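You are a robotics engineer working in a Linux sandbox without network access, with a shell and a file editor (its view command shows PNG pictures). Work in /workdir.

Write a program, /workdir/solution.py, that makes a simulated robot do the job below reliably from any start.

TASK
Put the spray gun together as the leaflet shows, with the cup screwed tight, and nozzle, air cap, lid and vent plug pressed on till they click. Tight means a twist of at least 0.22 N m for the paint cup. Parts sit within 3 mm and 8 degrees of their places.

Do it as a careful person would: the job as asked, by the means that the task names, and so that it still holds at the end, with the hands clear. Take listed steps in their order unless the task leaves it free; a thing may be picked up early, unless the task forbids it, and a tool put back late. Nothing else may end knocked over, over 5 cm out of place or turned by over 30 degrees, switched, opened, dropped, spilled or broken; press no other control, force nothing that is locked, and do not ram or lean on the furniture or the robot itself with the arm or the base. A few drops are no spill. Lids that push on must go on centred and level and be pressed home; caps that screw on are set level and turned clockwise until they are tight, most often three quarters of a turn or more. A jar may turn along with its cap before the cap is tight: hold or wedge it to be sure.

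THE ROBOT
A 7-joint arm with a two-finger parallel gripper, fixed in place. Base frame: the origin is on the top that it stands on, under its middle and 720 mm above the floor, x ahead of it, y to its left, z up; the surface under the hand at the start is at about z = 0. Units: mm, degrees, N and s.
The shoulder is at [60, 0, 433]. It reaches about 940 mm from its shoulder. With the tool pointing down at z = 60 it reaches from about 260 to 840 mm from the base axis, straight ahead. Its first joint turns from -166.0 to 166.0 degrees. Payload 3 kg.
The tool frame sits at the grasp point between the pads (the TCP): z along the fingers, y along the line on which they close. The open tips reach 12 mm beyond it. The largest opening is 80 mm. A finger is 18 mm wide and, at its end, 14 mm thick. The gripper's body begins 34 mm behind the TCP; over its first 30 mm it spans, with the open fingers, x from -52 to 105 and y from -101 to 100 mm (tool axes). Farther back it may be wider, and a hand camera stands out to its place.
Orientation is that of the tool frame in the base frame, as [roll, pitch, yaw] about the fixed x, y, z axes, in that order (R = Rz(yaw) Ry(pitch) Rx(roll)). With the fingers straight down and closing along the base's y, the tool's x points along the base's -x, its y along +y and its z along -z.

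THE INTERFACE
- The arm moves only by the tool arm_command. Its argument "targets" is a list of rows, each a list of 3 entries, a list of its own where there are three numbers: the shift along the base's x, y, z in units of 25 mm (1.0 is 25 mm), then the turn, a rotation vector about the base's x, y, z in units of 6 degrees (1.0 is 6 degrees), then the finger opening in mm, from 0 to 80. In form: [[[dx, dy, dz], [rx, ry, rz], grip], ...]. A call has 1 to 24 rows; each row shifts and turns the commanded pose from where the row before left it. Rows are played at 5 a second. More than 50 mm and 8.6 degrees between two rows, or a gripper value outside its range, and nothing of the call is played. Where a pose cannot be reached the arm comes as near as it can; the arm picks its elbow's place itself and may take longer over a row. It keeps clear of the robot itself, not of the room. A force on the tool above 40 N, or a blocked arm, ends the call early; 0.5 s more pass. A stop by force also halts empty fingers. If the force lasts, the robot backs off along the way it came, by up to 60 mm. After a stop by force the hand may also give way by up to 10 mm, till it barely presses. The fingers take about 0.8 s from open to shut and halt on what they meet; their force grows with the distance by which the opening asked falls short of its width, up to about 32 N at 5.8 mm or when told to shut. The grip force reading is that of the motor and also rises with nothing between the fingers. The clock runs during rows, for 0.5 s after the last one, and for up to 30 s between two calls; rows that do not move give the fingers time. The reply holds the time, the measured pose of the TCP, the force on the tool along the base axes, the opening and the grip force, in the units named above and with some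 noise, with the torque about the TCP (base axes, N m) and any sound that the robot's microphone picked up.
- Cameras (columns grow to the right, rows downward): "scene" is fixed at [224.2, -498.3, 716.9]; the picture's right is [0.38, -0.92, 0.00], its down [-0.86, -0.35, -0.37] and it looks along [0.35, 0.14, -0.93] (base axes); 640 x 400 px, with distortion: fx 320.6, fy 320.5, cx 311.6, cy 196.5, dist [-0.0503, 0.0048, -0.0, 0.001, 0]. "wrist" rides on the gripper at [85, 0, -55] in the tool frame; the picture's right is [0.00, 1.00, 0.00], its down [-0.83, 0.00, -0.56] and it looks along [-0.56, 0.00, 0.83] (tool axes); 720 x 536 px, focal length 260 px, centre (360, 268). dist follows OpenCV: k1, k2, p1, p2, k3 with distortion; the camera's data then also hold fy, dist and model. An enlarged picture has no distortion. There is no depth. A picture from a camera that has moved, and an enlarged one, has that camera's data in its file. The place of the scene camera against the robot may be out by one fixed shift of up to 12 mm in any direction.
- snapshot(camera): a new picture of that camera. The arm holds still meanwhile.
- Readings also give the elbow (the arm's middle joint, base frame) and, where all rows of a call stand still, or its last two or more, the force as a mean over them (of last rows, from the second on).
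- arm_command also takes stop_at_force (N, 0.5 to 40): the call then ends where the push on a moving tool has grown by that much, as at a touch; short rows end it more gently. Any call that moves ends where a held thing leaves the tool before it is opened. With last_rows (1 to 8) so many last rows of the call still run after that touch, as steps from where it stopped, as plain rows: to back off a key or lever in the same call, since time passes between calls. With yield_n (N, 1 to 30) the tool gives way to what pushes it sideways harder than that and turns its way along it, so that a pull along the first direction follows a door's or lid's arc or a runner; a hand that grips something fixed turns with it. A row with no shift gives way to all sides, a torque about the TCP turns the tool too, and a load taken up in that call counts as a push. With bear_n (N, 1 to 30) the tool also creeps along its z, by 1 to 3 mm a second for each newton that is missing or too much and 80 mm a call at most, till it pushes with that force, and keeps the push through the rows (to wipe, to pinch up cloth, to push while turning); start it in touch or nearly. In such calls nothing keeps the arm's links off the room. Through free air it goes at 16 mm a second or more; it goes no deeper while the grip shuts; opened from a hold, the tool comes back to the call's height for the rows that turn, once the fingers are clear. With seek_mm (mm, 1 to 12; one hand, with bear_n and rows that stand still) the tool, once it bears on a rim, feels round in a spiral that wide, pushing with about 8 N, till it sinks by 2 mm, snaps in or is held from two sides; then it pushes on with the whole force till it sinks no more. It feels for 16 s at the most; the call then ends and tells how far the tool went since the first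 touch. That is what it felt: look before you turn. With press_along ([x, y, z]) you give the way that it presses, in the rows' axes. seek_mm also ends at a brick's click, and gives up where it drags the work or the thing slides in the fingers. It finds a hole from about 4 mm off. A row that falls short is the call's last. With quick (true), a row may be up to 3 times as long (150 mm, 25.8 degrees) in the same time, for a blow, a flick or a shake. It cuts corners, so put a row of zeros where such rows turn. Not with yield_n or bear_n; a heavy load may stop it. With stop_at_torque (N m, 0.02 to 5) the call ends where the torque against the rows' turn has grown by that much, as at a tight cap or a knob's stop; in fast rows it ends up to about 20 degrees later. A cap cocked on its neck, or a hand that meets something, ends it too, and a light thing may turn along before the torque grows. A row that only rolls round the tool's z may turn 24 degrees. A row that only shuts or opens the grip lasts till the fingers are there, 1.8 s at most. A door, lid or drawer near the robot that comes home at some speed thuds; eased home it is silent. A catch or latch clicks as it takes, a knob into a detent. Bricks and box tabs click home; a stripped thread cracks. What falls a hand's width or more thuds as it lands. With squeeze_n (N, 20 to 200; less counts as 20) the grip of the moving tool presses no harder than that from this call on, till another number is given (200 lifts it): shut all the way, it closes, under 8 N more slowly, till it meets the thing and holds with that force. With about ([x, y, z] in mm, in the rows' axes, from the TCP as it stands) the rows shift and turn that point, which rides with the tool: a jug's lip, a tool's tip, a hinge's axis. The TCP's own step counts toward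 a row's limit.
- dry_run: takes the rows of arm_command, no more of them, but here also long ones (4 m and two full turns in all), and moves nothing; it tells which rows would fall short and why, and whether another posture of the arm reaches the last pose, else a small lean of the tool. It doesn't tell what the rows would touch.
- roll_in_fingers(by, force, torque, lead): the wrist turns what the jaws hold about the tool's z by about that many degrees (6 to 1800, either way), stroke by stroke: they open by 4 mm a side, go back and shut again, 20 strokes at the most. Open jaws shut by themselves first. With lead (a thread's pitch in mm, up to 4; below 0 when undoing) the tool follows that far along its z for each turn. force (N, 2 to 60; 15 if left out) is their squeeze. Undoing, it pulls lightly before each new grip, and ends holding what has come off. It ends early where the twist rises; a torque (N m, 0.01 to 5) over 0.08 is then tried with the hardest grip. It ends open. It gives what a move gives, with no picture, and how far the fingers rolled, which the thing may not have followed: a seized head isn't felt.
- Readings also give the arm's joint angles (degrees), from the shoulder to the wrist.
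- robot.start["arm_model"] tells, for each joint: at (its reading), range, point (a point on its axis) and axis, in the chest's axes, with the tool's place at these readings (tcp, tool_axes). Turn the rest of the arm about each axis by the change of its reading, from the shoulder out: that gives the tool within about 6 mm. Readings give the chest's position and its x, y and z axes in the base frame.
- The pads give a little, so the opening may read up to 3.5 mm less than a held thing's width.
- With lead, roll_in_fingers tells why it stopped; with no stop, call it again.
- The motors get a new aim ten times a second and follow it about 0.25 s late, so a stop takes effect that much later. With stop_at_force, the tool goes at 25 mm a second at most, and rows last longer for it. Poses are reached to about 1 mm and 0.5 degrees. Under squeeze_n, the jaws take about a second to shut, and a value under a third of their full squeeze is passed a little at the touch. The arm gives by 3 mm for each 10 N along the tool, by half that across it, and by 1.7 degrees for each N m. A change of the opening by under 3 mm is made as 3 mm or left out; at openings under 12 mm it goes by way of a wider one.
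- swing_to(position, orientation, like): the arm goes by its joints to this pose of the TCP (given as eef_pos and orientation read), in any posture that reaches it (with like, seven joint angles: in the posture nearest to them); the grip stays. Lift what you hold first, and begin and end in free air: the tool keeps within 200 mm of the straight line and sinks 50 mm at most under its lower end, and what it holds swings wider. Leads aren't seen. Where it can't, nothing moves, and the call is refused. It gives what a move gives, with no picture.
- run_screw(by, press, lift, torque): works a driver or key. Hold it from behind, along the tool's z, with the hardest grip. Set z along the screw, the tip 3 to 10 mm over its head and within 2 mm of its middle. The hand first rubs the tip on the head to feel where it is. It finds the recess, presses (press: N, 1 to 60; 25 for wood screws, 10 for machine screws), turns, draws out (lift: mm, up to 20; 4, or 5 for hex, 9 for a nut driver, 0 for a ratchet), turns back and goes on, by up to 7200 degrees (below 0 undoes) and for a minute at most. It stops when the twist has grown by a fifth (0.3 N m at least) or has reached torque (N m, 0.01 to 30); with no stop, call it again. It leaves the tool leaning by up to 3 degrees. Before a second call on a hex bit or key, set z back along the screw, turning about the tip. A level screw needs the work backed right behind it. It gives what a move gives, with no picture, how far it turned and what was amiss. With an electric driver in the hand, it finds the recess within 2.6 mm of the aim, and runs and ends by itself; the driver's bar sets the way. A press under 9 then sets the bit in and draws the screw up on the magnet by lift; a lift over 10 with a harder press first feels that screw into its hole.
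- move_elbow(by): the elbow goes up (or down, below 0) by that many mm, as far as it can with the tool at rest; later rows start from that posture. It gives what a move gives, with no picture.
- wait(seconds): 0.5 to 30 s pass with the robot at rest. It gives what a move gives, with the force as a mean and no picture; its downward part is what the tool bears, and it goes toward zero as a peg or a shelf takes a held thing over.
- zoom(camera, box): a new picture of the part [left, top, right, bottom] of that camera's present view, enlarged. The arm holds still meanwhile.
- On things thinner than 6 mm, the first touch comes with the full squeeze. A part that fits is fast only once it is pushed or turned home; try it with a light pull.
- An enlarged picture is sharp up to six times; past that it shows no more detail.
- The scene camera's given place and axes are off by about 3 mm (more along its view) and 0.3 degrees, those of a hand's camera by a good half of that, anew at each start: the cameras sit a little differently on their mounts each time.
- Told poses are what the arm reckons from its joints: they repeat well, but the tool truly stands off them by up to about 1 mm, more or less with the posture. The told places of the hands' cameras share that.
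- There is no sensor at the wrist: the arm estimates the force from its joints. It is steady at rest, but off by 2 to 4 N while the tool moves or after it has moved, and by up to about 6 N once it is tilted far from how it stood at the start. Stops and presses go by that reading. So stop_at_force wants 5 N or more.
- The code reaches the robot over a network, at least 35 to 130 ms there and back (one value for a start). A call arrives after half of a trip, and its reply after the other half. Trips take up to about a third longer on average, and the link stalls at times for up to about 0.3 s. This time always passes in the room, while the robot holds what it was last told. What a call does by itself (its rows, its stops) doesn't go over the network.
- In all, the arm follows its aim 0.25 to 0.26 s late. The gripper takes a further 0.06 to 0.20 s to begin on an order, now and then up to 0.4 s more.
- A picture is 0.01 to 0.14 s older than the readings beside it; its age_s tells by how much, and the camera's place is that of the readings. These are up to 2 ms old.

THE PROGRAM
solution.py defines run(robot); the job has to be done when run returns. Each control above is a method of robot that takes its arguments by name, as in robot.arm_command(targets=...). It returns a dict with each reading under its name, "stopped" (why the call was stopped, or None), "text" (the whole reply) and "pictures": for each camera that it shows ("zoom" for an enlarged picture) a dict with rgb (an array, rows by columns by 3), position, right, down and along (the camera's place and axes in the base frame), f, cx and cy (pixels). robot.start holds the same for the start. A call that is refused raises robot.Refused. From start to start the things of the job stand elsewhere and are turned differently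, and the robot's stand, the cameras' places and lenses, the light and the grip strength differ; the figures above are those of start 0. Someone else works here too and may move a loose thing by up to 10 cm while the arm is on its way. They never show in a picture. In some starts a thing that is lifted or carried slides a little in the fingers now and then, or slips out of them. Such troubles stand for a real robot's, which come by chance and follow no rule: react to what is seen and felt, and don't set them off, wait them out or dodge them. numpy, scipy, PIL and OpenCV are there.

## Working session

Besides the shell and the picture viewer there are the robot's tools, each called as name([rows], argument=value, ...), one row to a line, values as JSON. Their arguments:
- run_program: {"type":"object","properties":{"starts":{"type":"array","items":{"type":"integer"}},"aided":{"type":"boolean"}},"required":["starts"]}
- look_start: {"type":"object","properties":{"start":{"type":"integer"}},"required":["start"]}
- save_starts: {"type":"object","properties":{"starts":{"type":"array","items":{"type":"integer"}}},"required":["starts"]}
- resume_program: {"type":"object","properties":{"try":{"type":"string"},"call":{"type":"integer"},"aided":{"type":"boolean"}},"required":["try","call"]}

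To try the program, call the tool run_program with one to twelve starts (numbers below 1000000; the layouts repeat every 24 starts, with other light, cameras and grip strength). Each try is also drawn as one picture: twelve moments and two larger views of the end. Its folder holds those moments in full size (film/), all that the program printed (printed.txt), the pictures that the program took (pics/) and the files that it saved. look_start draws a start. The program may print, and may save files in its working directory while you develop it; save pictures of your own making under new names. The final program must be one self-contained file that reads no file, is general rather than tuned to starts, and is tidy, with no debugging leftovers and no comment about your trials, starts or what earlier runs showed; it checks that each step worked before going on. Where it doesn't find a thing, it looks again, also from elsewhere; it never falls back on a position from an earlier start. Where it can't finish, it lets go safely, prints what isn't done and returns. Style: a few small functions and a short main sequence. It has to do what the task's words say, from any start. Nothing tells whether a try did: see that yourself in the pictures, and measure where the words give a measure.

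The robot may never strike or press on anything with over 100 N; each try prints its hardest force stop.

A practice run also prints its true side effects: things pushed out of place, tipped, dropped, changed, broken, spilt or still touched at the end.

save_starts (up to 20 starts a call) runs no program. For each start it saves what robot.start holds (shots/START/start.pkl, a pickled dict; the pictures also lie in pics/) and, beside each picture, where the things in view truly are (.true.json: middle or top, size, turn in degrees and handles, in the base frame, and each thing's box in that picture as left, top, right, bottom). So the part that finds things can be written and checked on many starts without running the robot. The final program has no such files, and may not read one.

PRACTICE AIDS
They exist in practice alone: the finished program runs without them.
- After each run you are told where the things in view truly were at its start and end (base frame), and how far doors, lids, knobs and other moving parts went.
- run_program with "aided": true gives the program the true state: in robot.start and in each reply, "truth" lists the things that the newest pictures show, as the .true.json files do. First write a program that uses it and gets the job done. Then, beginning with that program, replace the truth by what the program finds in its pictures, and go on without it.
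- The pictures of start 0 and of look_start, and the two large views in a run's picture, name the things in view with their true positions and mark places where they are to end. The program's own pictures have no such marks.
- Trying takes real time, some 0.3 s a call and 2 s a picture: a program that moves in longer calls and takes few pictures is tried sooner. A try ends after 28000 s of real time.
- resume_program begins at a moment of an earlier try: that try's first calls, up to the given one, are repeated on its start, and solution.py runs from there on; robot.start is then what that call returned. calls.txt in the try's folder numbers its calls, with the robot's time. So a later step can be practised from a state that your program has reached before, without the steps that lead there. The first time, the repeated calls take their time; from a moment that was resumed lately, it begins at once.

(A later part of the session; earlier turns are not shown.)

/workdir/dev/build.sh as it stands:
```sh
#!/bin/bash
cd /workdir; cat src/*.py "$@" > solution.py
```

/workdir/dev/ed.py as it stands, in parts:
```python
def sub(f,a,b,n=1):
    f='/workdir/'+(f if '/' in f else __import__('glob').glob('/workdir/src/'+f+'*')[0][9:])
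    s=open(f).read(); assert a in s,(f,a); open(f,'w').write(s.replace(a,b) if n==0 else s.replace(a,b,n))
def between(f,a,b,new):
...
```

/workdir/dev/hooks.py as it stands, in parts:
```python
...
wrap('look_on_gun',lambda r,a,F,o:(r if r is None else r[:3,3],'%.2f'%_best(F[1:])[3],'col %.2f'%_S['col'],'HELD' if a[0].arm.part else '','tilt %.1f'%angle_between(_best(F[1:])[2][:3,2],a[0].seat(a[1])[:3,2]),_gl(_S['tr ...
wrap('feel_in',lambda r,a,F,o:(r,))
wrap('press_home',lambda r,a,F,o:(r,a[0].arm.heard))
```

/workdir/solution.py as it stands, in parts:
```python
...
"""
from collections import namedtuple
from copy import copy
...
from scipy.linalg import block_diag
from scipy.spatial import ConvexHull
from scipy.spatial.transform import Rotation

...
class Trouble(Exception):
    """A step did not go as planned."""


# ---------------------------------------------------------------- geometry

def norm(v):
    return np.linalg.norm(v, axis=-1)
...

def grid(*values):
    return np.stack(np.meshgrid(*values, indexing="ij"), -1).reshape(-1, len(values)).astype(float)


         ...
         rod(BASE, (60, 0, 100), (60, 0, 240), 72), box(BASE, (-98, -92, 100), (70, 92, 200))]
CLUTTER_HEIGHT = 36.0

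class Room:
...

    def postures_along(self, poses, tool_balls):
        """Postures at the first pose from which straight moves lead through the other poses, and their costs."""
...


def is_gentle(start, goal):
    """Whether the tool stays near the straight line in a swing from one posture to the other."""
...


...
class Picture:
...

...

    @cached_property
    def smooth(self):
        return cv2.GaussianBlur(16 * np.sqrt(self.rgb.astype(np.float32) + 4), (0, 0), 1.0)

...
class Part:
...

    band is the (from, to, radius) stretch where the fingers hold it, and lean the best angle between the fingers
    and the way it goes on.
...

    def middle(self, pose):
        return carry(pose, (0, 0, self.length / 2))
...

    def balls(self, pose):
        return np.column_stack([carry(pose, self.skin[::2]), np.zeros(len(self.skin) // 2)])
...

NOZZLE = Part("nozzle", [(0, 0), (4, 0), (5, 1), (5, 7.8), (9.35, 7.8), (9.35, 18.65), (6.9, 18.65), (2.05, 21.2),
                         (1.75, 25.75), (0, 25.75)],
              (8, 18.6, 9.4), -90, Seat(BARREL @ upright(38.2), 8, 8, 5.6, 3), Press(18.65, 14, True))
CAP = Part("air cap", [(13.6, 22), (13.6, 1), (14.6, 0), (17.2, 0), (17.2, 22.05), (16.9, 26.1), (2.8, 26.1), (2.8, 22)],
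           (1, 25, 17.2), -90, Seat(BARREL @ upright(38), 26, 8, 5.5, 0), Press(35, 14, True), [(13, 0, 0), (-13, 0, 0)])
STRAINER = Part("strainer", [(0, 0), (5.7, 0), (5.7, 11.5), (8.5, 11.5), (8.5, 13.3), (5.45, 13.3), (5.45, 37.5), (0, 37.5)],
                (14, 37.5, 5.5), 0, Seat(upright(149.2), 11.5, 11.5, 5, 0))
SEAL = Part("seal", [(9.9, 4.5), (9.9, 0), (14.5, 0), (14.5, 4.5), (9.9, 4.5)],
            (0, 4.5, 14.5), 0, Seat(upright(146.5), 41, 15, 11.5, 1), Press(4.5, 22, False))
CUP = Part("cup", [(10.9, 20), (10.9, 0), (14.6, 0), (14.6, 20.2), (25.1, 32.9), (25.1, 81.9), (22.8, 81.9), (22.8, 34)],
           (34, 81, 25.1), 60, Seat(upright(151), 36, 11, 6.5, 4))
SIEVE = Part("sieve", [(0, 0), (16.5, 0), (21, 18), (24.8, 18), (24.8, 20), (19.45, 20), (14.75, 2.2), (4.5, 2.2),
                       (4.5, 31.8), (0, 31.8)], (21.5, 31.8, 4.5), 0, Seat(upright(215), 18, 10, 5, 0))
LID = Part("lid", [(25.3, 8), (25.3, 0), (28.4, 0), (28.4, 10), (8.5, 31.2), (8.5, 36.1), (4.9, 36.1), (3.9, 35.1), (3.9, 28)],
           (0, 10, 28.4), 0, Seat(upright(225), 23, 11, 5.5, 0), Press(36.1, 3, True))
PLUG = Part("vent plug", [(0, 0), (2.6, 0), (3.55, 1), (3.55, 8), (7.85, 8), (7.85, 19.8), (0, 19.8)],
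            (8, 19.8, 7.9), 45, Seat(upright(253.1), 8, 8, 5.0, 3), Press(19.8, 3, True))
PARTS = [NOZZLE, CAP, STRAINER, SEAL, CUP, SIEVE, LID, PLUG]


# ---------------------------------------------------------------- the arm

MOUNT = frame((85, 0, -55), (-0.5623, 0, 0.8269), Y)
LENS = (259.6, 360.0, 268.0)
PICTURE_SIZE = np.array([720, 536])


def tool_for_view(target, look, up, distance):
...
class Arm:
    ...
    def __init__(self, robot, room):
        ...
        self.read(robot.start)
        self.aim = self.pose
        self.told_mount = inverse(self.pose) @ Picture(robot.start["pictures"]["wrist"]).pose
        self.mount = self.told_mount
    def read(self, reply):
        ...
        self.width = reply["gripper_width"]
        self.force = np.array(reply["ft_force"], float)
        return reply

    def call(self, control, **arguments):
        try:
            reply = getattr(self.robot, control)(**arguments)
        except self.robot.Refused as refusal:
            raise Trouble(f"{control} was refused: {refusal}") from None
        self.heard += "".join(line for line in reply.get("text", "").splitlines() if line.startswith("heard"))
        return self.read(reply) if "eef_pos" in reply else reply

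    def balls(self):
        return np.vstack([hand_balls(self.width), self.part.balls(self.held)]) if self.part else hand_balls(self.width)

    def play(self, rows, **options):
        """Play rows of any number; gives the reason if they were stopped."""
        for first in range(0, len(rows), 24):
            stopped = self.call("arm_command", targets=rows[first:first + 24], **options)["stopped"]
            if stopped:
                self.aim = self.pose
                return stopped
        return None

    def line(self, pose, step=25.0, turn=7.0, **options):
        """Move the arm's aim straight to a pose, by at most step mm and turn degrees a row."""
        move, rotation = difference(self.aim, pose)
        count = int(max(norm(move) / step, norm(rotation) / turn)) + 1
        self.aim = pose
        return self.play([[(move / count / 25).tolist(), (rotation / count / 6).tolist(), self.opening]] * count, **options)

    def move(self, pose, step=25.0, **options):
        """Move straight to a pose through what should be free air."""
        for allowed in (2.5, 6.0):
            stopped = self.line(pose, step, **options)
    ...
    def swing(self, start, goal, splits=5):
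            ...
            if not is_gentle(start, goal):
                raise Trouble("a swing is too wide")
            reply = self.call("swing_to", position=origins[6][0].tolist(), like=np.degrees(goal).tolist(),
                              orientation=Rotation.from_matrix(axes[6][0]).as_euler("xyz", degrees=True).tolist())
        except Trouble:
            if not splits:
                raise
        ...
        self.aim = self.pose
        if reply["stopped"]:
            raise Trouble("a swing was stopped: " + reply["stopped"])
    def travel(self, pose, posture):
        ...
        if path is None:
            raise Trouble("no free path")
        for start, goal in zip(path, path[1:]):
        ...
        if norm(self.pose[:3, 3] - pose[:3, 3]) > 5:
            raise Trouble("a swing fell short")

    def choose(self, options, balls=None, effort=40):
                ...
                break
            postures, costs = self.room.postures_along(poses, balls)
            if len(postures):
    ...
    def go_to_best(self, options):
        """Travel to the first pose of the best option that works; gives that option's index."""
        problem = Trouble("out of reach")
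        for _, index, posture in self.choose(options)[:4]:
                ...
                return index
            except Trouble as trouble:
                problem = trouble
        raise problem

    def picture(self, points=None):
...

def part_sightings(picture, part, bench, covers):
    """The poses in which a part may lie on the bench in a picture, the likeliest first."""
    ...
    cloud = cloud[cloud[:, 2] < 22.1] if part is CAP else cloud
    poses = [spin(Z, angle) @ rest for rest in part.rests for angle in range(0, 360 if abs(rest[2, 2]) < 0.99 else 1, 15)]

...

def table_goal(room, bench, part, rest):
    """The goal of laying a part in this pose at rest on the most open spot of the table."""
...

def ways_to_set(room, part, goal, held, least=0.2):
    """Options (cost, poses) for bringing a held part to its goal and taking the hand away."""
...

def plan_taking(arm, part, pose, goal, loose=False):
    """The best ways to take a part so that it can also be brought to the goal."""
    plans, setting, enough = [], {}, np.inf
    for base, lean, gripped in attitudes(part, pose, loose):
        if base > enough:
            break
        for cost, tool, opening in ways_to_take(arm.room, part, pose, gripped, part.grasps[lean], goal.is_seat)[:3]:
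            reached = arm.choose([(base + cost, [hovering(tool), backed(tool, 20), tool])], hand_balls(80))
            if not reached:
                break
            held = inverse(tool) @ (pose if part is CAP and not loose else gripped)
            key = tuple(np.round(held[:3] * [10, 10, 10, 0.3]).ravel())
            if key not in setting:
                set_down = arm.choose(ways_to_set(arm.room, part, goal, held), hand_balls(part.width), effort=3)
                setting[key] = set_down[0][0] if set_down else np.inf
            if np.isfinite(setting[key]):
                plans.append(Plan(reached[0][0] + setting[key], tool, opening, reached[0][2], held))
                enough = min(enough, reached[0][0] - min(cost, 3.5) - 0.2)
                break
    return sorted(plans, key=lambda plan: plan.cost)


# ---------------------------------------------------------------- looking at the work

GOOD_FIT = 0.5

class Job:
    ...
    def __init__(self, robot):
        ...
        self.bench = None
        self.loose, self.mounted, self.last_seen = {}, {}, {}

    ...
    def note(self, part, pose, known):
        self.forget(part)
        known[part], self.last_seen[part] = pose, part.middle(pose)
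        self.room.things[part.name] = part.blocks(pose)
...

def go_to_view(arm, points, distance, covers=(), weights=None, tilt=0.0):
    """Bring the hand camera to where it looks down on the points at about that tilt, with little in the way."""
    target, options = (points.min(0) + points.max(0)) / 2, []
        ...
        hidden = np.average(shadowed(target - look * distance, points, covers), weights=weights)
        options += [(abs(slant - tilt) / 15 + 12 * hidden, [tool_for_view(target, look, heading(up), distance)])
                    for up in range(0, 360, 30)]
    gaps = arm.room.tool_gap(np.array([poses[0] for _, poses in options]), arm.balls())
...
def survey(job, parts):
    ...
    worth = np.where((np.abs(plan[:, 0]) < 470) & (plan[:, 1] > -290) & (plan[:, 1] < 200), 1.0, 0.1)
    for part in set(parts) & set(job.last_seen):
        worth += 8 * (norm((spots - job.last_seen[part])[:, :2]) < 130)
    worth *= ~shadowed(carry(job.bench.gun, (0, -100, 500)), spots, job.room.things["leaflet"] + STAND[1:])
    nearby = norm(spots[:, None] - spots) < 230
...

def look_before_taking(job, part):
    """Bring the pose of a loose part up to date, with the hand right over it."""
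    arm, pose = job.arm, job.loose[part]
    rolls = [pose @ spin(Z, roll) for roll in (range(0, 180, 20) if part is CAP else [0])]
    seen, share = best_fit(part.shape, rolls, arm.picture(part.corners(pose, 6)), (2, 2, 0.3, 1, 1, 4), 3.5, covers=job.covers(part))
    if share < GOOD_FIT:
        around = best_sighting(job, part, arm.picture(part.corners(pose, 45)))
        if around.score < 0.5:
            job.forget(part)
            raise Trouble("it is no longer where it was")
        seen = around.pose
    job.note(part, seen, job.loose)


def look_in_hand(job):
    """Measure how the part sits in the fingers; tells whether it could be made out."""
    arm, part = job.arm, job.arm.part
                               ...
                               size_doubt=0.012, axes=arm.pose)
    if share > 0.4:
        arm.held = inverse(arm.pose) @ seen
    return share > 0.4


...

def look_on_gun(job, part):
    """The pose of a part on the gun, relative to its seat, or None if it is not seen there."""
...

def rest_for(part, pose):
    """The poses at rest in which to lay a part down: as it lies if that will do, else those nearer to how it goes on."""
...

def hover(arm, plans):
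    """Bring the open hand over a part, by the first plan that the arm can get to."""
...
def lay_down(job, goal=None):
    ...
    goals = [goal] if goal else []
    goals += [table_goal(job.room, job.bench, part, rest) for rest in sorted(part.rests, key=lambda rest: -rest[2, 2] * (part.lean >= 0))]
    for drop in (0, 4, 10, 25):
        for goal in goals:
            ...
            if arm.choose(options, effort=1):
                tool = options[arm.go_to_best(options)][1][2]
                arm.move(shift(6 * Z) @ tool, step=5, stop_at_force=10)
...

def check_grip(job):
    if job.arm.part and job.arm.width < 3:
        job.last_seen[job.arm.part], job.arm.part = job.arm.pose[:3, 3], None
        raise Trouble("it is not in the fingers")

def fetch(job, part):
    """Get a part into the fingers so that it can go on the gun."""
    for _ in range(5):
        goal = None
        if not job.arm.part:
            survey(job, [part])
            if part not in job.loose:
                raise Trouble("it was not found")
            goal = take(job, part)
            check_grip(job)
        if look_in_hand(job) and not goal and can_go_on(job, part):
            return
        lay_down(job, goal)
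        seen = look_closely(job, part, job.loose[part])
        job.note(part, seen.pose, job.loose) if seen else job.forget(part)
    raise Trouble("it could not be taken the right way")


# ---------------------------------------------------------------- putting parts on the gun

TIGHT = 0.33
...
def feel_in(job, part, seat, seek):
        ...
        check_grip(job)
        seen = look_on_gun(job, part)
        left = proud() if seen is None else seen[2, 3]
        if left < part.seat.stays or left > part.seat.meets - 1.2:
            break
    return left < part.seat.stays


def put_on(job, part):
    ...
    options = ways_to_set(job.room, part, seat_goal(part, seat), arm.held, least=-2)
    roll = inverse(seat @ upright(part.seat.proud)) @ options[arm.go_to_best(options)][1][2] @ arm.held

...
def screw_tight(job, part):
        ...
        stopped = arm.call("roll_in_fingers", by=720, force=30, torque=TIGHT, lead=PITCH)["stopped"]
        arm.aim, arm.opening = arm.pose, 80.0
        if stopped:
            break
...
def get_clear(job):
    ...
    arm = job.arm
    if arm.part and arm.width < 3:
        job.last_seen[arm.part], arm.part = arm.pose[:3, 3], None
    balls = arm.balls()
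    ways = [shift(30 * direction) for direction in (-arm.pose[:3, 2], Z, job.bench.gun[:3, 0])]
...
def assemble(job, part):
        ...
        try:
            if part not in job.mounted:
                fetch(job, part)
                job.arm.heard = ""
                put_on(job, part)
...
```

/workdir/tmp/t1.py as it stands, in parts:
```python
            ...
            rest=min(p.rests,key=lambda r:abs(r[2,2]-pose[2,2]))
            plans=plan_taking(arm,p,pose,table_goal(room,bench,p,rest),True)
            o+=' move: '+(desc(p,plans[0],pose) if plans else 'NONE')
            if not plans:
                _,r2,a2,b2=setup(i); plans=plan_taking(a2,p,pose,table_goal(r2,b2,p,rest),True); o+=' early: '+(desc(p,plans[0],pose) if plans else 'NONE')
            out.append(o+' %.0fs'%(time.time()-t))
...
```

```bash
cd /workdir; cat > tmp/e.py <<'E'
exec(open('/workdir/dev/ed.py').read())
sub('10','from scipy.spatial import ConvexHull\n','')
sub('10','''    """A step did not go as planned."""
''','''    """A step did not go as planned."""


class NoWay(Trouble):
    """The arm finds no way to a place."""
''')
sub('10','def grid(*values):','''def in_steps(start, end, step, turn):
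    """The poses after start on the straight way to end, at most step mm and turn degrees apart."""
    move, rotation = difference(start, end)
    count = int(max(norm(move) / step, norm(rotation) / turn)) + 1
    return [moved(start, move * k / count, rotation * k / count) for k in range(1, count + 1)]


def grid(*values):''')
sub('30','CLUTTER_HEIGHT = 36.0','CLUTTER_HEIGHT = 40.0')
between('30','    def postures_along(','def is_gentle','''    def low_way(self, start, end, turn, tool_balls):
        """Tool poses from start to end, turning as given and no higher than the things in between ask for, or None."""
        move = end[:3, 3] - start[:3, 3]
        shares = np.linspace(0, 1, int(max(norm(move[:2]) / 19, norm(turn) / 6)) + 2)
        poses = np.array([moved(start, share * move, share * turn) for share in shares])
        poses[:, 2, 3] = CLUTTER_HEIGHT - (poses[:, 2, :3] @ tool_balls[:, :3].T - tool_balls[:, 3]).min(1)
        blocked = np.arange(len(poses))
        for _ in range(35):
            blocked = blocked[self.tool_gap(poses[blocked], tool_balls) < 14]
            poses[blocked, 2, 3] += 10
        heights = np.concatenate([[start[2, 3]], poses[:, 2, 3], [end[2, 3]]])
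        apart = np.abs(np.arange(len(heights)) - np.arange(1, len(heights) - 1)[:, None])
        poses[:, 2, 3] = (heights - 18 * np.maximum(apart - 1, 0)).max(1)
        way = [start] + [pose for a, b in zip([start, *poses], [*poses, end]) for pose in in_steps(a, b, 27, 7)]
        gaps = self.tool_gap(np.array(way), tool_balls)
        return way if gaps.min() > min(6, gaps[0], gaps[-1]) - 1 else None

    def postures_along(self, poses, tool_balls, first=None):
        """The postures from which straight moves lead through the poses, the postures they end in, and their costs."""
        first = postures = postures_for(poses[0]) if first is None else first
        costs = strain(first)
        for k, pose in enumerate(poses):
            if not len(postures):
                break
            after, there = follow(postures, pose) if k else (postures, True)
            gaps = self.arm_gap(after, tool_balls, with_tool=False)
            good = there & (joint_room(after) > 2.5) & (gaps > 0) & (np.abs(after - postures).max(1) < 0.8)
            costs = np.maximum(costs, strain(after) + np.maximum(0, 1 - gaps / 20))
            first, postures, costs = first[good], after[good], costs[good]
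        return first, postures, costs


''')
# parts
between('39','    band is the','    def middle(','''    tilts are the angles from upright at which it can rest. band is the (from, to, radius) stretch where the fingers
    hold it, and lean the best angle between the fingers and the way it goes on.
    """

    def __init__(self, name, outline, tilts, band, lean, seat, press=None, horns=False):
        self.name, self.tilts, self.band, self.lean, self.seat, self.press = name, tilts, band, lean, seat, press
        self.shape = Shape([Lathe(outline)])
        self.outline = np.array(outline + [(3, 35)] * horns, float)
        (self.radius, self.length), self.width = self.outline.max(0), 2 * band[2]
        self.rolls = (0, 180) if horns else range(0, 360, 15)
        self.slices = [(26, 35, 15.5)] * horns
        for a, b in zip(outline, outline[1:]):
            steps = np.linspace(a, b, int(abs(b[0] - a[0]) / 4) + 2)
            self.slices += [(p[1], q[1], max(p[0], q[0])) for p, q in zip(steps, steps[1:]) if q[1] > p[1]]

''')
between('39','    @cached_property\n    def rests','    @cached_property\n    def grasps','''    def lying(self, tilt):
        """Its pose at that tilt on a level surface through the origin, with its middle on the z axis."""
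        axis = carry(spin(Y, tilt), Z)
        return frame(-axis * X * self.length / 2 - Z * (self.outline @ [-axis[0], axis[2]]).min(), axis, Y)

''')
between('39','NOZZLE = Part(','PARTS = [','''NOZZLE = Part(
    "nozzle", [(0, 0), (4, 0), (5, 1), (5, 7.8), (9.35, 7.8), (9.35, 18.65), (6.9, 18.65), (2.05, 21.2), (1.75, 25.75),
               (0, 25.75)],
    (0, 57, 90, 137), (8, 18.6, 9.4), -90, Seat(BARREL @ upright(38.2), 8, 8, 5.6, 3), Press(18.65, 14, True))
CAP = Part(
    "air cap", [(13.6, 22), (13.6, 1), (14.6, 0), (17.2, 0), (17.2, 22.05), (16.9, 26.1), (2.8, 26.1), (2.8, 22)],
    (0, 90, 147), (1, 25, 17.2), -90, Seat(BARREL @ upright(38), 26, 8, 5.5, 0), Press(35, 14, True), horns=True)
STRAINER = Part(
    "strainer", [(0, 0), (5.7, 0), (5.7, 11.5), (8.5, 11.5), (8.5, 13.3), (5.45, 13.3), (5.45, 37.5), (0, 37.5)],
    (0, 97, 180), (14, 37.5, 5.5), 0, Seat(upright(149.2), 11.5, 11.5, 5, 0))
SEAL = Part(
    "seal", [(9.9, 4.5), (9.9, 0), (14.5, 0), (14.5, 4.5), (9.9, 4.5)],
    (0, 90), (0, 4.5, 14.5), 0, Seat(upright(146.5), 41, 15, 11.5, 1), Press(4.5, 22, False))
CUP = Part(
    "cup", [(10.9, 20), (10.9, 0), (14.6, 0), (14.6, 20.2), (25.1, 32.9), (25.1, 81.9), (22.8, 81.9), (22.8, 34)],
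    (0, 72, 90, 180), (34, 81, 25.1), 60, Seat(upright(151), 36, 11, 6.5, 4))
SIEVE = Part(
    "sieve", [(0, 0), (16.5, 0), (21, 18), (24.8, 18), (24.8, 20), (19.45, 20), (14.75, 2.2), (4.5, 2.2), (4.5, 31.8),
              (0, 31.8)],
    (0, 65, 150, 180), (21.5, 31.8, 4.5), 0, Seat(upright(215), 18, 10, 5, 0))
LID = Part(
    "lid", [(25.3, 8), (25.3, 0), (28.4, 0), (28.4, 10), (8.5, 31.2), (8.5, 36.1), (4.9, 36.1), (3.9, 35.1), (3.9, 28)],
    (0, 127, 180), (0, 10, 28.4), 0, Seat(upright(225), 23, 11, 5.5, 0), Press(36.1, 3, True))
PLUG = Part(
    "vent plug", [(0, 0), (2.6, 0), (3.55, 1), (3.55, 8), (7.85, 8), (7.85, 19.8), (0, 19.8)],
    (0, 58, 90, 180), (8, 19.8, 7.9), 45, Seat(upright(253.1), 8, 8, 5.0, 3), Press(19.8, 3, True))
''')
sub('39','PARTS = [NOZZLE, CAP, STRAINER, SEAL, CUP, SIEVE, LID, PLUG]\n','''PARTS = [NOZZLE, CAP, STRAINER, SEAL, CUP, SIEVE, LID, PLUG]

# The two square horns on the face of the air cap.
HORN_CORNERS = grid((9.2, 14.8), (-3.1, 3.1), (27.3, 33.9))
HORNS = Shape(lines=[carry(side, (a, b)) for side in (BASE, spin(Z, 180)) for a in HORN_CORNERS for b in HORN_CORNERS
                     if (a < b).sum() == 1 and (a <= b).all()],
              blocks=[box(side, (9.5, -2.8, 26), (14.5, 2.8, 33.6)) for side in (BASE, spin(Z, 180))], screens=CAP.shape.lathes)
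''')
sub('45','@ rest for rest in part.rests for angle in range(0, 360 if abs(rest[2, 2]) < 0.99 else 1, 15)]','@ part.lying(tilt) for tilt in part.tilts for angle in range(0, 360 if tilt % 180 else 1, 15)]')
sub('45','def part_sightings(','''def with_horns(picture, pose):
    """The pose of the air cap, rolled about its axis to where the picture shows its horns; None if it doesn't."""
    def agreement(roll):
        _, offsets, strengths, scales = edge_evidence(picture, HORNS, pose @ spin(Z, roll), 1.0, ())
        near = np.exp(-0.5 * (offsets / np.hypot(0.35, 0.6 / scales)[:, None]) ** 2)
        return (strengths * near).max(1).sum() / max(len(scales), 80)

    rough = max(range(-90, 90, 5), key=agreement)
    roll = max(range(rough - 4, rough + 5), key=agreement)
    return pose @ spin(Z, roll) if agreement(roll) > 0.4 else None


def part_sightings(''')
# arm
between('40','    def call(','    def balls(','''    def call(self, control, **arguments):
        try:
            reply = getattr(self.robot, control)(**arguments)
        except self.robot.Refused as refusal:
            raise NoWay(f"{control} was refused: {refusal}") from None
        self.heard += "".join(line for line in reply.get("text", "").splitlines() if line.startswith("heard"))
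        if "eef_pos" in reply:
            self.read(reply)
        if reply.get("stopped") or control != "arm_command" and "eef_pos" in reply and not reply.get("pictures"):
            self.aim = self.pose
        if self.part and (self.width < 3 or "left the tool" in (reply.get("stopped") or "")):
            self.part = None
            raise Trouble("it is not in the fingers")
        return reply

''')
sub('40','''        if reply.get("stopped") or control != "arm_command" and "eef_pos" in reply and not reply.get("pictures"):''','''        if reply.get("stopped") or control in ("swing_to", "roll_in_fingers"):''')
sub('40','''        self.force = np.array(reply["ft_force"], float)
        return reply
''','''        self.force = np.array(reply["ft_force"], float)
''')
between('40','            if stopped:\n                self.aim','    def move(','''            if stopped:
                return stopped
        return None

    def trace(self, poses, **options):
        """Move the arm's aim through poses, a row for each."""
        steps = [difference(a, b) for a, b in zip([self.aim, *poses], poses)]
        self.aim = poses[-1]
        return self.play([[(move / 25).tolist(), (turn / 6).tolist(), self.opening] for move, turn in steps], **options)

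    def line(self, pose, step=25.0, turn=7.0, **options):
        """Move the arm's aim straight to a pose, by at most step mm and turn degrees a row."""
        return self.trace(in_steps(self.aim, pose, step, turn), **options)

''')
sub('40','raise Trouble("a swing is too wide")','raise NoWay("a swing is too wide")')
sub('40','''        except Trouble:
            if not splits''','''        except NoWay:
            if not splits''')
sub('40','''        self.aim = self.pose
        if reply["stopped"]:''','''        if reply["stopped"]:''')
sub('40','raise Trouble("no free path")','raise NoWay("no free path")')
sub('40','raise Trouble("a swing fell short")','raise NoWay("a swing fell short")')
sub('40','postures, costs = self.room.postures_along(poses, balls)','postures, _, costs = self.room.postures_along(poses, balls)')
sub('40','problem = Trouble("out of reach")','problem = NoWay("out of reach")')
sub('40','''            except Trouble as trouble:
                problem = trouble
        raise problem
''','''            except NoWay as trouble:
                problem = trouble
        raise problem

    def carry_to_best(self, options):
        """Like go_to_best, but slowly and low over the table if the arm can, since a part may slip."""
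        balls, turns, found = self.balls(), [], []
        for index, (cost, poses) in enumerate(options):
            short = difference(self.pose, poses[0])[1]
            turns += [(cost + norm(turn) / 150, index, turn) for turn in (short, short - 360 * unit(short)) if norm(turn) < 250]
        for cost, index, turn in sorted(turns, key=lambda choice: choice[0])[:24]:
            if found and cost > min(found)[0] - 0.5:
                break
            way = self.room.low_way(self.pose, options[index][1][0], turn, balls)
            ends = self.room.postures_along(way, balls, self.posture[None])[1] if way else []
            costs = self.room.postures_along(options[index][1], balls, ends)[2] if len(ends) else []
            found += [(cost + end_cost, len(found), index, way) for end_cost in costs]
        if found:
            *_, index, way = min(found)
            if self.trace(way[1:]):
                raise Trouble("it was stopped on its way")
            poses = options[index][1]
            if norm(self.pose[:3, 3] - poses[0][:3, 3]) < 5 and len(self.room.postures_along(poses, balls, self.posture[None])[0]):
                return index
        return self.go_to_best(options)
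''')
# planning
between('50','def table_goal(','def ways_to_set(','''def table_goal(room, bench, part, tilt, near):
    """The goal of letting a part go at this tilt on an open spot of the table, near a point."""
    spots = carry(bench.gun, grid(np.arange(-420, 421, 20), np.arange(-280, 121, 20), [0]))
    space = gap_to(room.blocks(["table", part.name]), (spots + 30 * Z)[:, None], np.zeros(1), far=150.0)
    space -= np.maximum(0, np.abs(norm((spots - SHOULDER)[:, :2]) - 490) - 110) + norm(spots - near) / 10
    spot = spots[np.argmax(space)]
    poses = [shift(spot + Z) @ spin(Z, yaw) @ part.lying(tilt) @ spin(Z, roll) for yaw in range(0, 360, 30) for roll in (0, 180)]
    return Goal(np.array(poses), Z, 0.0, False)


''')
between('50','def plan_taking(',None,'''def plan_taking(arm, part, pose, goal, loose=False):
    """The best ways to take a part so that it can also be brought to the goal."""
    plans, setting, failures, enough = [], {}, Counter(), np.inf
    for base, lean, gripped in attitudes(part, pose, loose):
        if base > enough:
            break
        if failures[lean] > (40 if part is CAP else 8) or part is CAP and goal.is_seat and lean > 15:
            continue
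        for cost, tool, opening in ways_to_take(arm.room, part, pose, gripped, part.grasps[lean], goal.is_seat)[:3]:
            held = inverse(tool) @ (pose if part is CAP and goal.is_seat else gripped)
            key = tuple(np.round(held[:3] * [10, 10, 10, 0.3]).ravel())
            if key not in setting:
                set_down = arm.choose(ways_to_set(arm.room, part, goal, held), hand_balls(part.width), effort=3)
                setting[key] = set_down[0][0] if set_down else np.inf
            if np.isinf(setting[key]):
                failures[lean] += 1
                continue
            for total, _, posture in arm.choose([(base + cost, [hovering(tool), backed(tool, 20), tool])], hand_balls(80)):
                plans.append(Plan(total + setting[key], tool, opening, posture, held))
                enough = min(enough, total - min(cost, 3.5) - 0.2 + (setting[key] if part is CAP else 0))
            break
    return sorted(plans, key=lambda plan: plan.cost)


''')
sub('10','from collections import namedtuple','from collections import Counter, namedtuple')
# looking
sub('60','self.loose, self.mounted, self.last_seen = {}, {}, {}','self.loose, self.mounted = {}, {}')
sub('60','known[part], self.last_seen[part] = pose, part.middle(pose)','known[part] = pose')
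sub('60','''    for part in set(parts) & set(job.last_seen):
        worth += 8 * (norm((spots - job.last_seen[part])[:, :2]) < 130)
''','''    if len(parts) == 1:
        worth += 8 * (norm((spots - job.arm.pose[:3, 3])[:, :2]) < 150)
''')
between('60','def look_before_taking(','def look_in_hand(','''def look_before_taking(job, part):
    """Bring the pose of a loose part up to date, with the hand right over it."""
    arm, pose = job.arm, job.loose[part]
    picture = arm.picture(part.corners(pose, 6))
    seen, share = fit(part.shape, pose, [picture], (2, 2, 0.3, 1, 1, 4), 3.5, job.covers(part))
    if share < GOOD_FIT:
        picture = arm.picture(part.corners(pose, 45))
        score, seen, _ = best_sighting(job, part, picture)
        if score < 0.5:
            job.forget(part)
            raise Trouble("it is no longer where it was")
    rolled = with_horns(picture, seen) if part is CAP else None
    job.note(part, seen if rolled is None else rolled, job.loose)


''')
sub('60','''    if share > 0.4:
        arm.held = inverse(arm.pose) @ seen
''','''    if share > 0.4:
        rolled = with_horns(picture, seen) if part is CAP else None
        arm.held = inverse(arm.pose) @ (seen if rolled is None else rolled)
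''')
between('60','def look_on_gun(',None,'''def look_on_gun(job, part, expected=0.0):
    """The pose of a part on the gun, relative to its seat, or None if it is not seen there."""
    seat, picture = look_at_seat(job, part)
    fitted = []
    for proud in np.arange(0, part.seat.meets + 1, 3):
        screens = [lathe.at(inverse(part.seat.pose @ upright(proud))) for lathe in job.assembly(part)]
        shape = Shape(part.shape.lathes, screens=screens)
        pose, share = fit(shape, seat @ upright(proud), [picture], (0.4, 0.4, 2, 3, 3, 4), 2.2, axes=seat)
        fitted.append((share - 0.005 * abs(proud - expected), pose, shape))
    share, pose, shape = max(fitted, key=lambda found: found[0])
    colour = coloured(picture, part, shape, pose)
    rolled = with_horns(picture, pose) if part is CAP else None
    if share > 0.55 and colour > 0.1 or share > 0.35 and colour > 0.5:
        return inverse(seat) @ (pose if rolled is None else rolled)
    return None


def inspect(job, part):
    """Look from near by and from the side for a part on the gun, and note whether and where it is there."""
    arm, seat = job.arm, job.seat(part)
    sight = carry(arm.pose, arm.mount[:3, 3]) - part.middle(seat)
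    if norm(sight) > 220 or not 35 < angle_between(sight, seat[:3, 2]) < 75 or arm.opening < 80:
        arm.grip(80)
        points = carry(seat, part.skin[::4]) + 25 * Z
        go_to_view(arm, points - 25 * Z, 170, tilt=50, towards=-seat[:3, 2])
    seen = look_on_gun(job, part)
    if seen is None:
        job.forget(part)
    else:
        job.note(part, seat @ seen, job.mounted)
    return seen


''')
sub('60','''        points = carry(seat, part.skin[::4]) + 25 * Z
        go_to_view(arm, points - 25 * Z, 170, tilt=50, towards=-seat[:3, 2])
''','''        go_to_view(arm, part.middle(seat)[None], 170, tilt=50, axis=seat[:3, 2])
''')
sub('60','''weights=None, tilt=0.0):
    """Bring the hand camera to where it looks down on the points at about that tilt, with little in the way."""''','''weights=None, tilt=0.0, axis=Z):
    """Bring the hand camera to where it sees the points from about that tilt off the axis, with little in the way."""''')
sub('60','options += [(abs(slant - tilt) / 15 + 12 * hidden, [tool_for_view(target, look, heading(up), distance)])\n                    for up in range(0, 360, 30)]',
 'cost = abs(angle_between(-look, axis) - tilt) / (15 if tilt < 45 else 5) + 12 * hidden\n        options += [(cost, [tool_for_view(target, look, heading(up), distance)]) for up in range(0, 360, 30)]')
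# handling
between('65','def rest_for(','def hover(','''def tilts_for_laying(part, pose):
    """The tilts at which to lay a part down: as it lies now, but first, if that is upside down, so that it tips over."""
    same = min(part.tilts, key=lambda tilt: abs(tilt - angle_between(pose[:3, 2], Z)))
    return [same - 90, same - 75, same - 60, same] if same > 120 else [same]


def choose_taking(job, part):
    """Plans for taking a loose part, and the goal to lay it at first if it cannot well go straight on the gun."""
    pose = job.loose[part]
    direct = plan_taking(job.arm, part, pose, seat_goal(part, job.seat(part)))
    if direct and direct[0].cost < 8:
        return direct, None
    for tilt in tilts_for_laying(part, pose):
        goal = table_goal(job.room, job.bench, part, tilt, pose[:3, 3])
        moves = plan_taking(job.arm, part, pose, goal, loose=True)
        if moves and (not direct or moves[0].cost < direct[0].cost - 3):
            return moves, goal
    if not direct:
        raise Trouble("there is no way to take it")
    return direct, None


''')
sub('65','''        except Trouble as trouble:
            problem''','''        except NoWay as trouble:
            problem''')
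sub('65','''    goals += [table_goal(job.room, job.bench, part, rest) for rest in sorted(part.rests, key=lambda rest: -rest[2, 2] * (part.lean >= 0))]
''','''    goals += [table_goal(job.room, job.bench, part, tilt, arm.pose[:3, 3])
              for tilt in sorted(part.tilts, key=lambda tilt: abs(tilt - angle_between(part.seat.pose[:3, 2], Z)))]
''')
sub('65','tool = options[arm.go_to_best(options)][1][2]','tool = options[arm.carry_to_best(options)][1][2]')
between('65','def check_grip(',None,'''def fetch(job, part):
    """Get a part into the fingers so that it can go on the gun."""
    for _ in range(5):
        goal = None
        if not job.arm.part:
            survey(job, [part])
            if part not in job.loose:
                raise Trouble("it was not found")
            goal = take(job, part)
        if look_in_hand(job) and not goal and can_go_on(job, part):
            return
        lay_down(job, goal)
        seen = look_closely(job, part, job.loose[part])
        job.forget(part)
        if seen:
            job.note(part, seen.pose, job.loose)
    raise Trouble("it could not be taken the right way")


''')
sub('70','''        check_grip(job)
        seen = look_on_gun(job, part)
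''','''        seen = look_on_gun(job, part, proud())
''')
sub('70','options[arm.go_to_best(options)][1][2] @ arm.held','options[arm.carry_to_best(options)][1][2] @ arm.held')
sub('70','''        arm.aim, arm.opening = arm.pose, 80.0
''','''        arm.opening = 80.0
''')
sub('70','''    seen = look_on_gun(job, part)
    if seen is None:
        job.forget(part)
        raise Trouble("it is not on the gun")
    job.note(part, job.seat(part) @ seen, job.mounted)
''','''    seen = inspect(job, part)
    if seen is None:
        raise Trouble("it is not on the gun")
''')
sub('70','''    if arm.part and arm.width < 3:
        job.last_seen[arm.part], arm.part = arm.pose[:3, 3], None
''','''    if not arm.part and arm.opening == 0 and arm.width > 3:
        arm.grip(min(80, arm.width + 9))
''')
sub('70','''        try:
            if part not in job.mounted:
''','''        try:
            if not job.arm.part and part not in job.loose and norm(job.arm.pose[:3, 3] - job.seat(part)[:3, 3]) < 150:
                inspect(job, part)
            if part not in job.mounted:
''')
# hooks
sub('dev/hooks.py',"wrap('feel_in'","""def _trace(self,poses,_f=Arm.trace,**k):
    if len(poses)>3 and self.part and not k and sys._getframe(1).f_code.co_name=='carry_to_best':
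        e=self.room.postures_along([self.pose]+poses,self.balls(),self.posture[None])[1]; r=_f(self,poses,**k)
        log('carry',len(poses),'top %.0f'%max(p[2,3] for p in poses),np.degrees(self.posture).round(),'off',np.degrees(self.posture-e[0]).round() if len(e) else None); return r
    return _f(self,poses,**k)
Arm.trace=_trace
def _gtb(self,o,_f=Arm.go_to_best):
    if self.part: log('SWING with part')
    return _f(self,o)
Arm.go_to_best=_gtb
wrap('with_horns',lambda r,a,F,o:(None if r is None else ('by %.0f'%norm(difference(a[1],r)[1]),'level %.1f'%np.degrees(np.arcsin(r[2,0]))),))
wrap('feel_in'""")
E
python3 tmp/e.py; sed -i 's/rest=min(p.rests.*/rest=tilts_for_laying(p,pose)[0]/; s/table_goal(room,bench,p,rest)/table_goal(room,bench,p,rest,pose[:3,3])/; s/table_goal(r2,b2,p,rest)/table_goal(r2,b2,p,rest,pose[:3,3])/' tmp/t1.py
dev/build.sh dev/hooks.py; python3 -c "import solution"; python3 -m pyflakes solution.py 2>/dev/null | head
export OMP_NUM_THREADS=1 OPENBLAS_NUM_THREADS=1; (python3 tmp/t1.py 0 1 2 3 4 5 6 7 8 9 10 11 > tmp/o1.txt &  python3 tmp/t1.py 12 13 14 15 16 17 18 19 20 21 22 23 > tmp/o2.txt; wait); cat tmp/o1.txt tmp/o2.txt
```

```text
0 22s vent plug NONE move: c7.0 l-112 t22 o12 sk0 off0 7s
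1 20s 
2 9s 
3 7s 
4 23s strainer c8.8 l-45 t45 o17 sk0 off0 move: c8.6 l-38 t38 o47 sk0 off15 17s
5 21s 
6 21s vent plug NONE move: c6.1 l-82 t7 o14 sk15 off0 9s
7 14s vent plug c9.5 l67 t23 o12 sk0 off0 move: c5.3 l67 t23 o12 sk0 off0 6s
8 9s 
9 15s cup NONE move: c5.8 l98 t7 o30 sk30 off0 3s | vent plug c8.4 l90 t5 o12 sk0 off0 move: c4.1 l98 t7 o14 sk15 off0 4s
10 15s vent plug NONE move: c15.8 l105 t15 o64 sk75 off28 8s
11 17s seal c6.7 l-45 t45 o12 sk0 off0 move: c6.7 l-38 t38 o12 sk0 off0 4s | cup c7.5 l98 t9 o12 sk0 off0 move: c4.2 l82 t7 o23 sk15 off0 1s | vent plug NONE move: c12.5 l105 t15 o64 sk0 off28 6s
12 32s 
13 20s vent plug c7.6 l82 t7 o12 sk0 off0 move: c3.6 l82 t7 o12 sk0 off0 1s
14 12s seal c8.0 l-45 t45 o12 sk0 off0 move: c8.1 l-45 t45 o12 sk0 off0 6s | vent plug NONE move: c8.3 l112 t22 o14 sk45 off0 3s
15 19s strainer c7.1 l-60 t60 o12 sk0 off0 move: c7.3 l-60 t60 o12 sk0 off0 7s | seal c6.7 l-37 t38 o12 sk0 off0 move: c6.6 l-37 t38 o12 sk0 off0 5s | cup NONE move: c5.7 l82 t7 o30 sk30 off0 2s
16 23s 
17 46s strainer c7.4 l38 t38 o12 sk0 off0 move: c14.7 l30 t30 o69 sk0 off28 21s | vent plug NONE move: c5.7 l45 t45 o16 sk30 off0 1s
18 27s seal c7.9 l-30 t30 o12 sk0 off0 move: c7.5 l-30 t30 o12 sk0 off0 5s | cup NONE move: c9.7 l-128 t38 o30 sk30 off0 11s | vent plug c8.8 l82 t9 o12 sk0 off0 move: c5.4 l82 t9 o12 sk0 off0 3s
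19 41s strainer NONE move: c10.3 l-53 t52 o69 sk0 off28 20s | vent plug NONE move: NONE early: NONE 12s
20 12s seal c6.7 l-37 t38 o12 sk0 off0 move: c6.6 l-37 t38 o12 sk0 off0 5s | vent plug NONE move: c5.2 l90 t0 o16 sk30 off0 2s
21 33s seal c9.1 l-38 t38 o5 sk0 off0 move: c8.9 l-38 t38 o5 sk0 off0 7s | cup c10.4 l90 t30 o5 sk0 off0 move: c3.5 l60 t30 o23 sk15 off0 5s | vent plug NONE move: c9.9 l75 t15 o44 sk60 off15 16s
22 9s seal c7.3 l-37 t37 o12 sk0 off0 move: c7.0 l-37 t37 o12 sk0 off0 4s
23 9s 
```

run_program(starts=[0,1,4,6,7,9], aided=true)

```text
start 0: the program ran to its end; ended at 681 s after 443 calls; force stops 0; side effects: none; picture: runs/027_start0/film.png
truly, at the start (base frame, mm): paint strainer middle [429.0, -421.0, 19.0], turned -170.0 degrees; cup seal middle [756.0, -261.0, 21.0], turned -162.0 degrees; cup sieve middle [350.0, -178.0, 16.0], turned 41.0 degrees; fluid nozzle middle [237.0, -277.0, 28.0], turned -90.0 degrees; air cap middle [161.0, -278.0, 35.0], turned 0.0 degrees; paint cup middle [479.0, -192.0, 24.0], turned -36.0 degrees; cup lid middle [88.0, -389.0, 18.0], turned -118.0 degrees; vent plug middle [508.0, -394.0, 8.0], turned -63.0 degrees; spray gun leaflet middle [399.0, -564.0, 133.0], turned 178.0 degrees
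truly, at the end (base frame, mm): cup seal middle [451.0, -298.0, 149.0], turned -158.0 degrees; air cap middle [395.0, -298.0, 125.0], turned -90.0 degrees; paint cup middle [450.0, -298.0, 192.0], turned -39.0 degrees; cup lid middle [450.0, -298.0, 243.0], turned -123.0 degrees; vent plug middle [450.0, -298.0, 263.0], turned 146.0 degrees

start 1: the program ran to its end; ended at 1167 s after 759 calls; force stops 1, the hardest at 40 N; side effects: gun plug on the floor; picture: runs/027_start1/film.png
truly, at the start (base frame, mm): paint strainer middle [824.0, 363.0, 19.0], turned -153.0 degrees; cup seal middle [644.0, 372.0, 21.0], turned -135.0 degrees; cup sieve middle [465.0, 238.0, 16.0], turned -56.0 degrees; fluid nozzle middle [293.0, -29.0, 28.0], turned -45.0 degrees; air cap middle [239.0, -83.0, 35.0], turned 45.0 degrees; paint cup middle [389.0, 292.0, 24.0], turned 17.0 degrees; cup lid middle [348.0, 100.0, 18.0], turned 110.0 degrees; vent plug middle [614.0, 190.0, 8.0], turned 159.0 degrees
truly, at the end (base frame, mm): cup sieve middle [458.0, 108.0, 231.0], turned -61.0 degrees; air cap middle [419.0, 68.0, 125.0], turned 135.0 degrees; paint cup middle [458.0, 107.0, 192.0], turned -6.0 degrees; cup lid middle [458.0, 107.0, 243.0], turned -127.0 degrees; spray gun leaflet middle [601.0, -112.0, 133.0], turned -141.0 degrees
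Trouble with the vent plug: it is not on the gun.
Trouble with the vent plug: it was not found.
Trouble with the vent plug: it was not found.
Trouble with the vent plug: it was not found.
Trouble with the vent plug: it was not found.
Trouble with the vent plug: it was not found.
Trouble with the vent plug: it was not found.
Stopped, as the vent plug would not go on. Not done: vent plug.

start 4: the program ran to its end; ended at 707 s after 420 calls; force stops 0; side effects: none; picture: runs/027_start4/film.png
truly, at the start (base frame, mm): paint strainer middle [873.0, -251.0, 19.0], turned -112.0 degrees; cup seal middle [777.0, -171.0, 21.0], turned 176.0 degrees; cup sieve middle [325.0, -265.0, 16.0], turned 149.0 degrees; fluid nozzle middle [337.0, -177.0, 28.0], turned -90.0 degrees; air cap middle [261.0, -178.0, 35.0], turned 0.0 degrees; paint cup middle [865.0, 58.0, 24.0], turned -95.0 degrees; cup lid middle [573.0, -68.0, 18.0], turned -37.0 degrees; vent plug middle [580.0, -264.0, 8.0], turned 64.0 degrees; spray gun leaflet middle [550.0, -489.0, 133.0], turned 177.0 degrees
truly, at the end (base frame, mm): cup seal middle [551.0, -198.0, 149.0], turned 178.0 degrees; air cap middle [495.0, -198.0, 125.0], turned 89.0 degrees; paint cup middle [550.0, -198.0, 192.0], turned -113.0 degrees; cup lid middle [550.0, -198.0, 243.0], turned -41.0 degrees; vent plug middle [550.0, -198.0, 264.0], turned -157.0 degrees

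start 6: the program ran to its end; ended at 793 s after 493 calls; force stops 0; side effects: none; picture: runs/027_start6/film.png
truly, at the start (base frame, mm): paint strainer middle [575.0, 101.0, 19.0], turned -13.0 degrees; cup seal middle [345.0, 115.0, 21.0], turned 50.0 degrees; cup sieve middle [517.0, 486.0, 16.0], turned 105.0 degrees; fluid nozzle middle [626.0, 453.0, 28.0], turned 135.0 degrees; air cap middle [680.0, 508.0, 35.0], turned -135.0 degrees; paint cup middle [383.0, 434.0, 24.0], turned -14.0 degrees; cup lid middle [620.0, 612.0, 18.0], turned -145.0 degrees; vent plug middle [342.0, 190.0, 8.0], turned 61.0 degrees; spray gun leaflet middle [188.0, 478.0, 133.0], turned 46.0 degrees
truly, at the end (base frame, mm): cup seal middle [461.0, 318.0, 149.0], turned 54.0 degrees; air cap middle [500.0, 356.0, 125.0], turned 135.0 degrees; paint cup middle [461.0, 317.0, 192.0], turned -162.0 degrees; cup lid middle [461.0, 317.0, 243.0], turned 165.0 degrees; vent plug middle [461.0, 317.0, 263.0], turned -109.0 degrees
Trouble with the vent plug: it is not in the fingers.

start 7: the program ran to its end; ended at 919 s after 483 calls; force stops 0; side effects: none; picture: runs/027_start7/film.png
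truly, at the start (base frame, mm): paint strainer middle [406.0, 561.0, 19.0], turned 10.0 degrees; cup seal middle [243.0, 798.0, 25.0], turned -95.0 degrees; cup sieve middle [163.0, 563.0, 16.0], turned -102.0 degrees; fluid nozzle middle [278.0, 337.0, 28.0], turned 0.0 degrees; air cap middle [278.0, 260.0, 35.0], turned 90.0 degrees; paint cup middle [205.0, 452.0, 24.0], turned -161.0 degrees; cup lid middle [363.0, 151.0, 18.0], turned 158.0 degrees; vent plug middle [343.0, 708.0, 8.0], turned 172.0 degrees; spray gun leaflet middle [585.0, 497.0, 133.0], turned -98.0 degrees
truly, at the end (base frame, mm): air cap middle [298.0, 494.0, 125.0], turned 6.0 degrees; paint cup middle [298.0, 550.0, 192.0], turned -9.0 degrees; cup lid middle [298.0, 550.0, 243.0], turned 153.0 degrees; vent plug middle [298.0, 550.0, 263.0], turned -76.0 degrees
Trouble with the seal: it is no longer where it was.

start 9: the program ran to its end; ended at 698 s after 454 calls; force stops 0; side effects: none; picture: runs/027_start9/film.png
truly, at the start (base frame, mm): paint strainer middle [372.0, 462.0, 19.0], turned -107.0 degrees; cup seal middle [242.0, 775.0, 21.0], turned -80.0 degrees; cup sieve middle [296.0, 421.0, 16.0], turned -98.0 degrees; fluid nozzle middle [277.0, 337.0, 28.0], turned 0.0 degrees; air cap middle [278.0, 260.0, 35.0], turned 90.0 degrees; paint cup middle [409.0, 591.0, 24.0], turned 75.0 degrees; cup lid middle [133.0, 542.0, 18.0], turned 105.0 degrees; vent plug middle [283.0, 713.0, 8.0], turned -146.0 degrees
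truly, at the end (base frame, mm): cup seal middle [298.0, 550.0, 149.0], turned -85.0 degrees; air cap middle [298.0, 495.0, 125.0], turned 0.0 degrees; paint cup middle [298.0, 550.0, 192.0], turned 6.0 degrees; cup lid middle [298.0, 550.0, 243.0], turned 101.0 degrees; vent plug middle [298.0, 550.0, 265.0], turned -143.0 degrees
```

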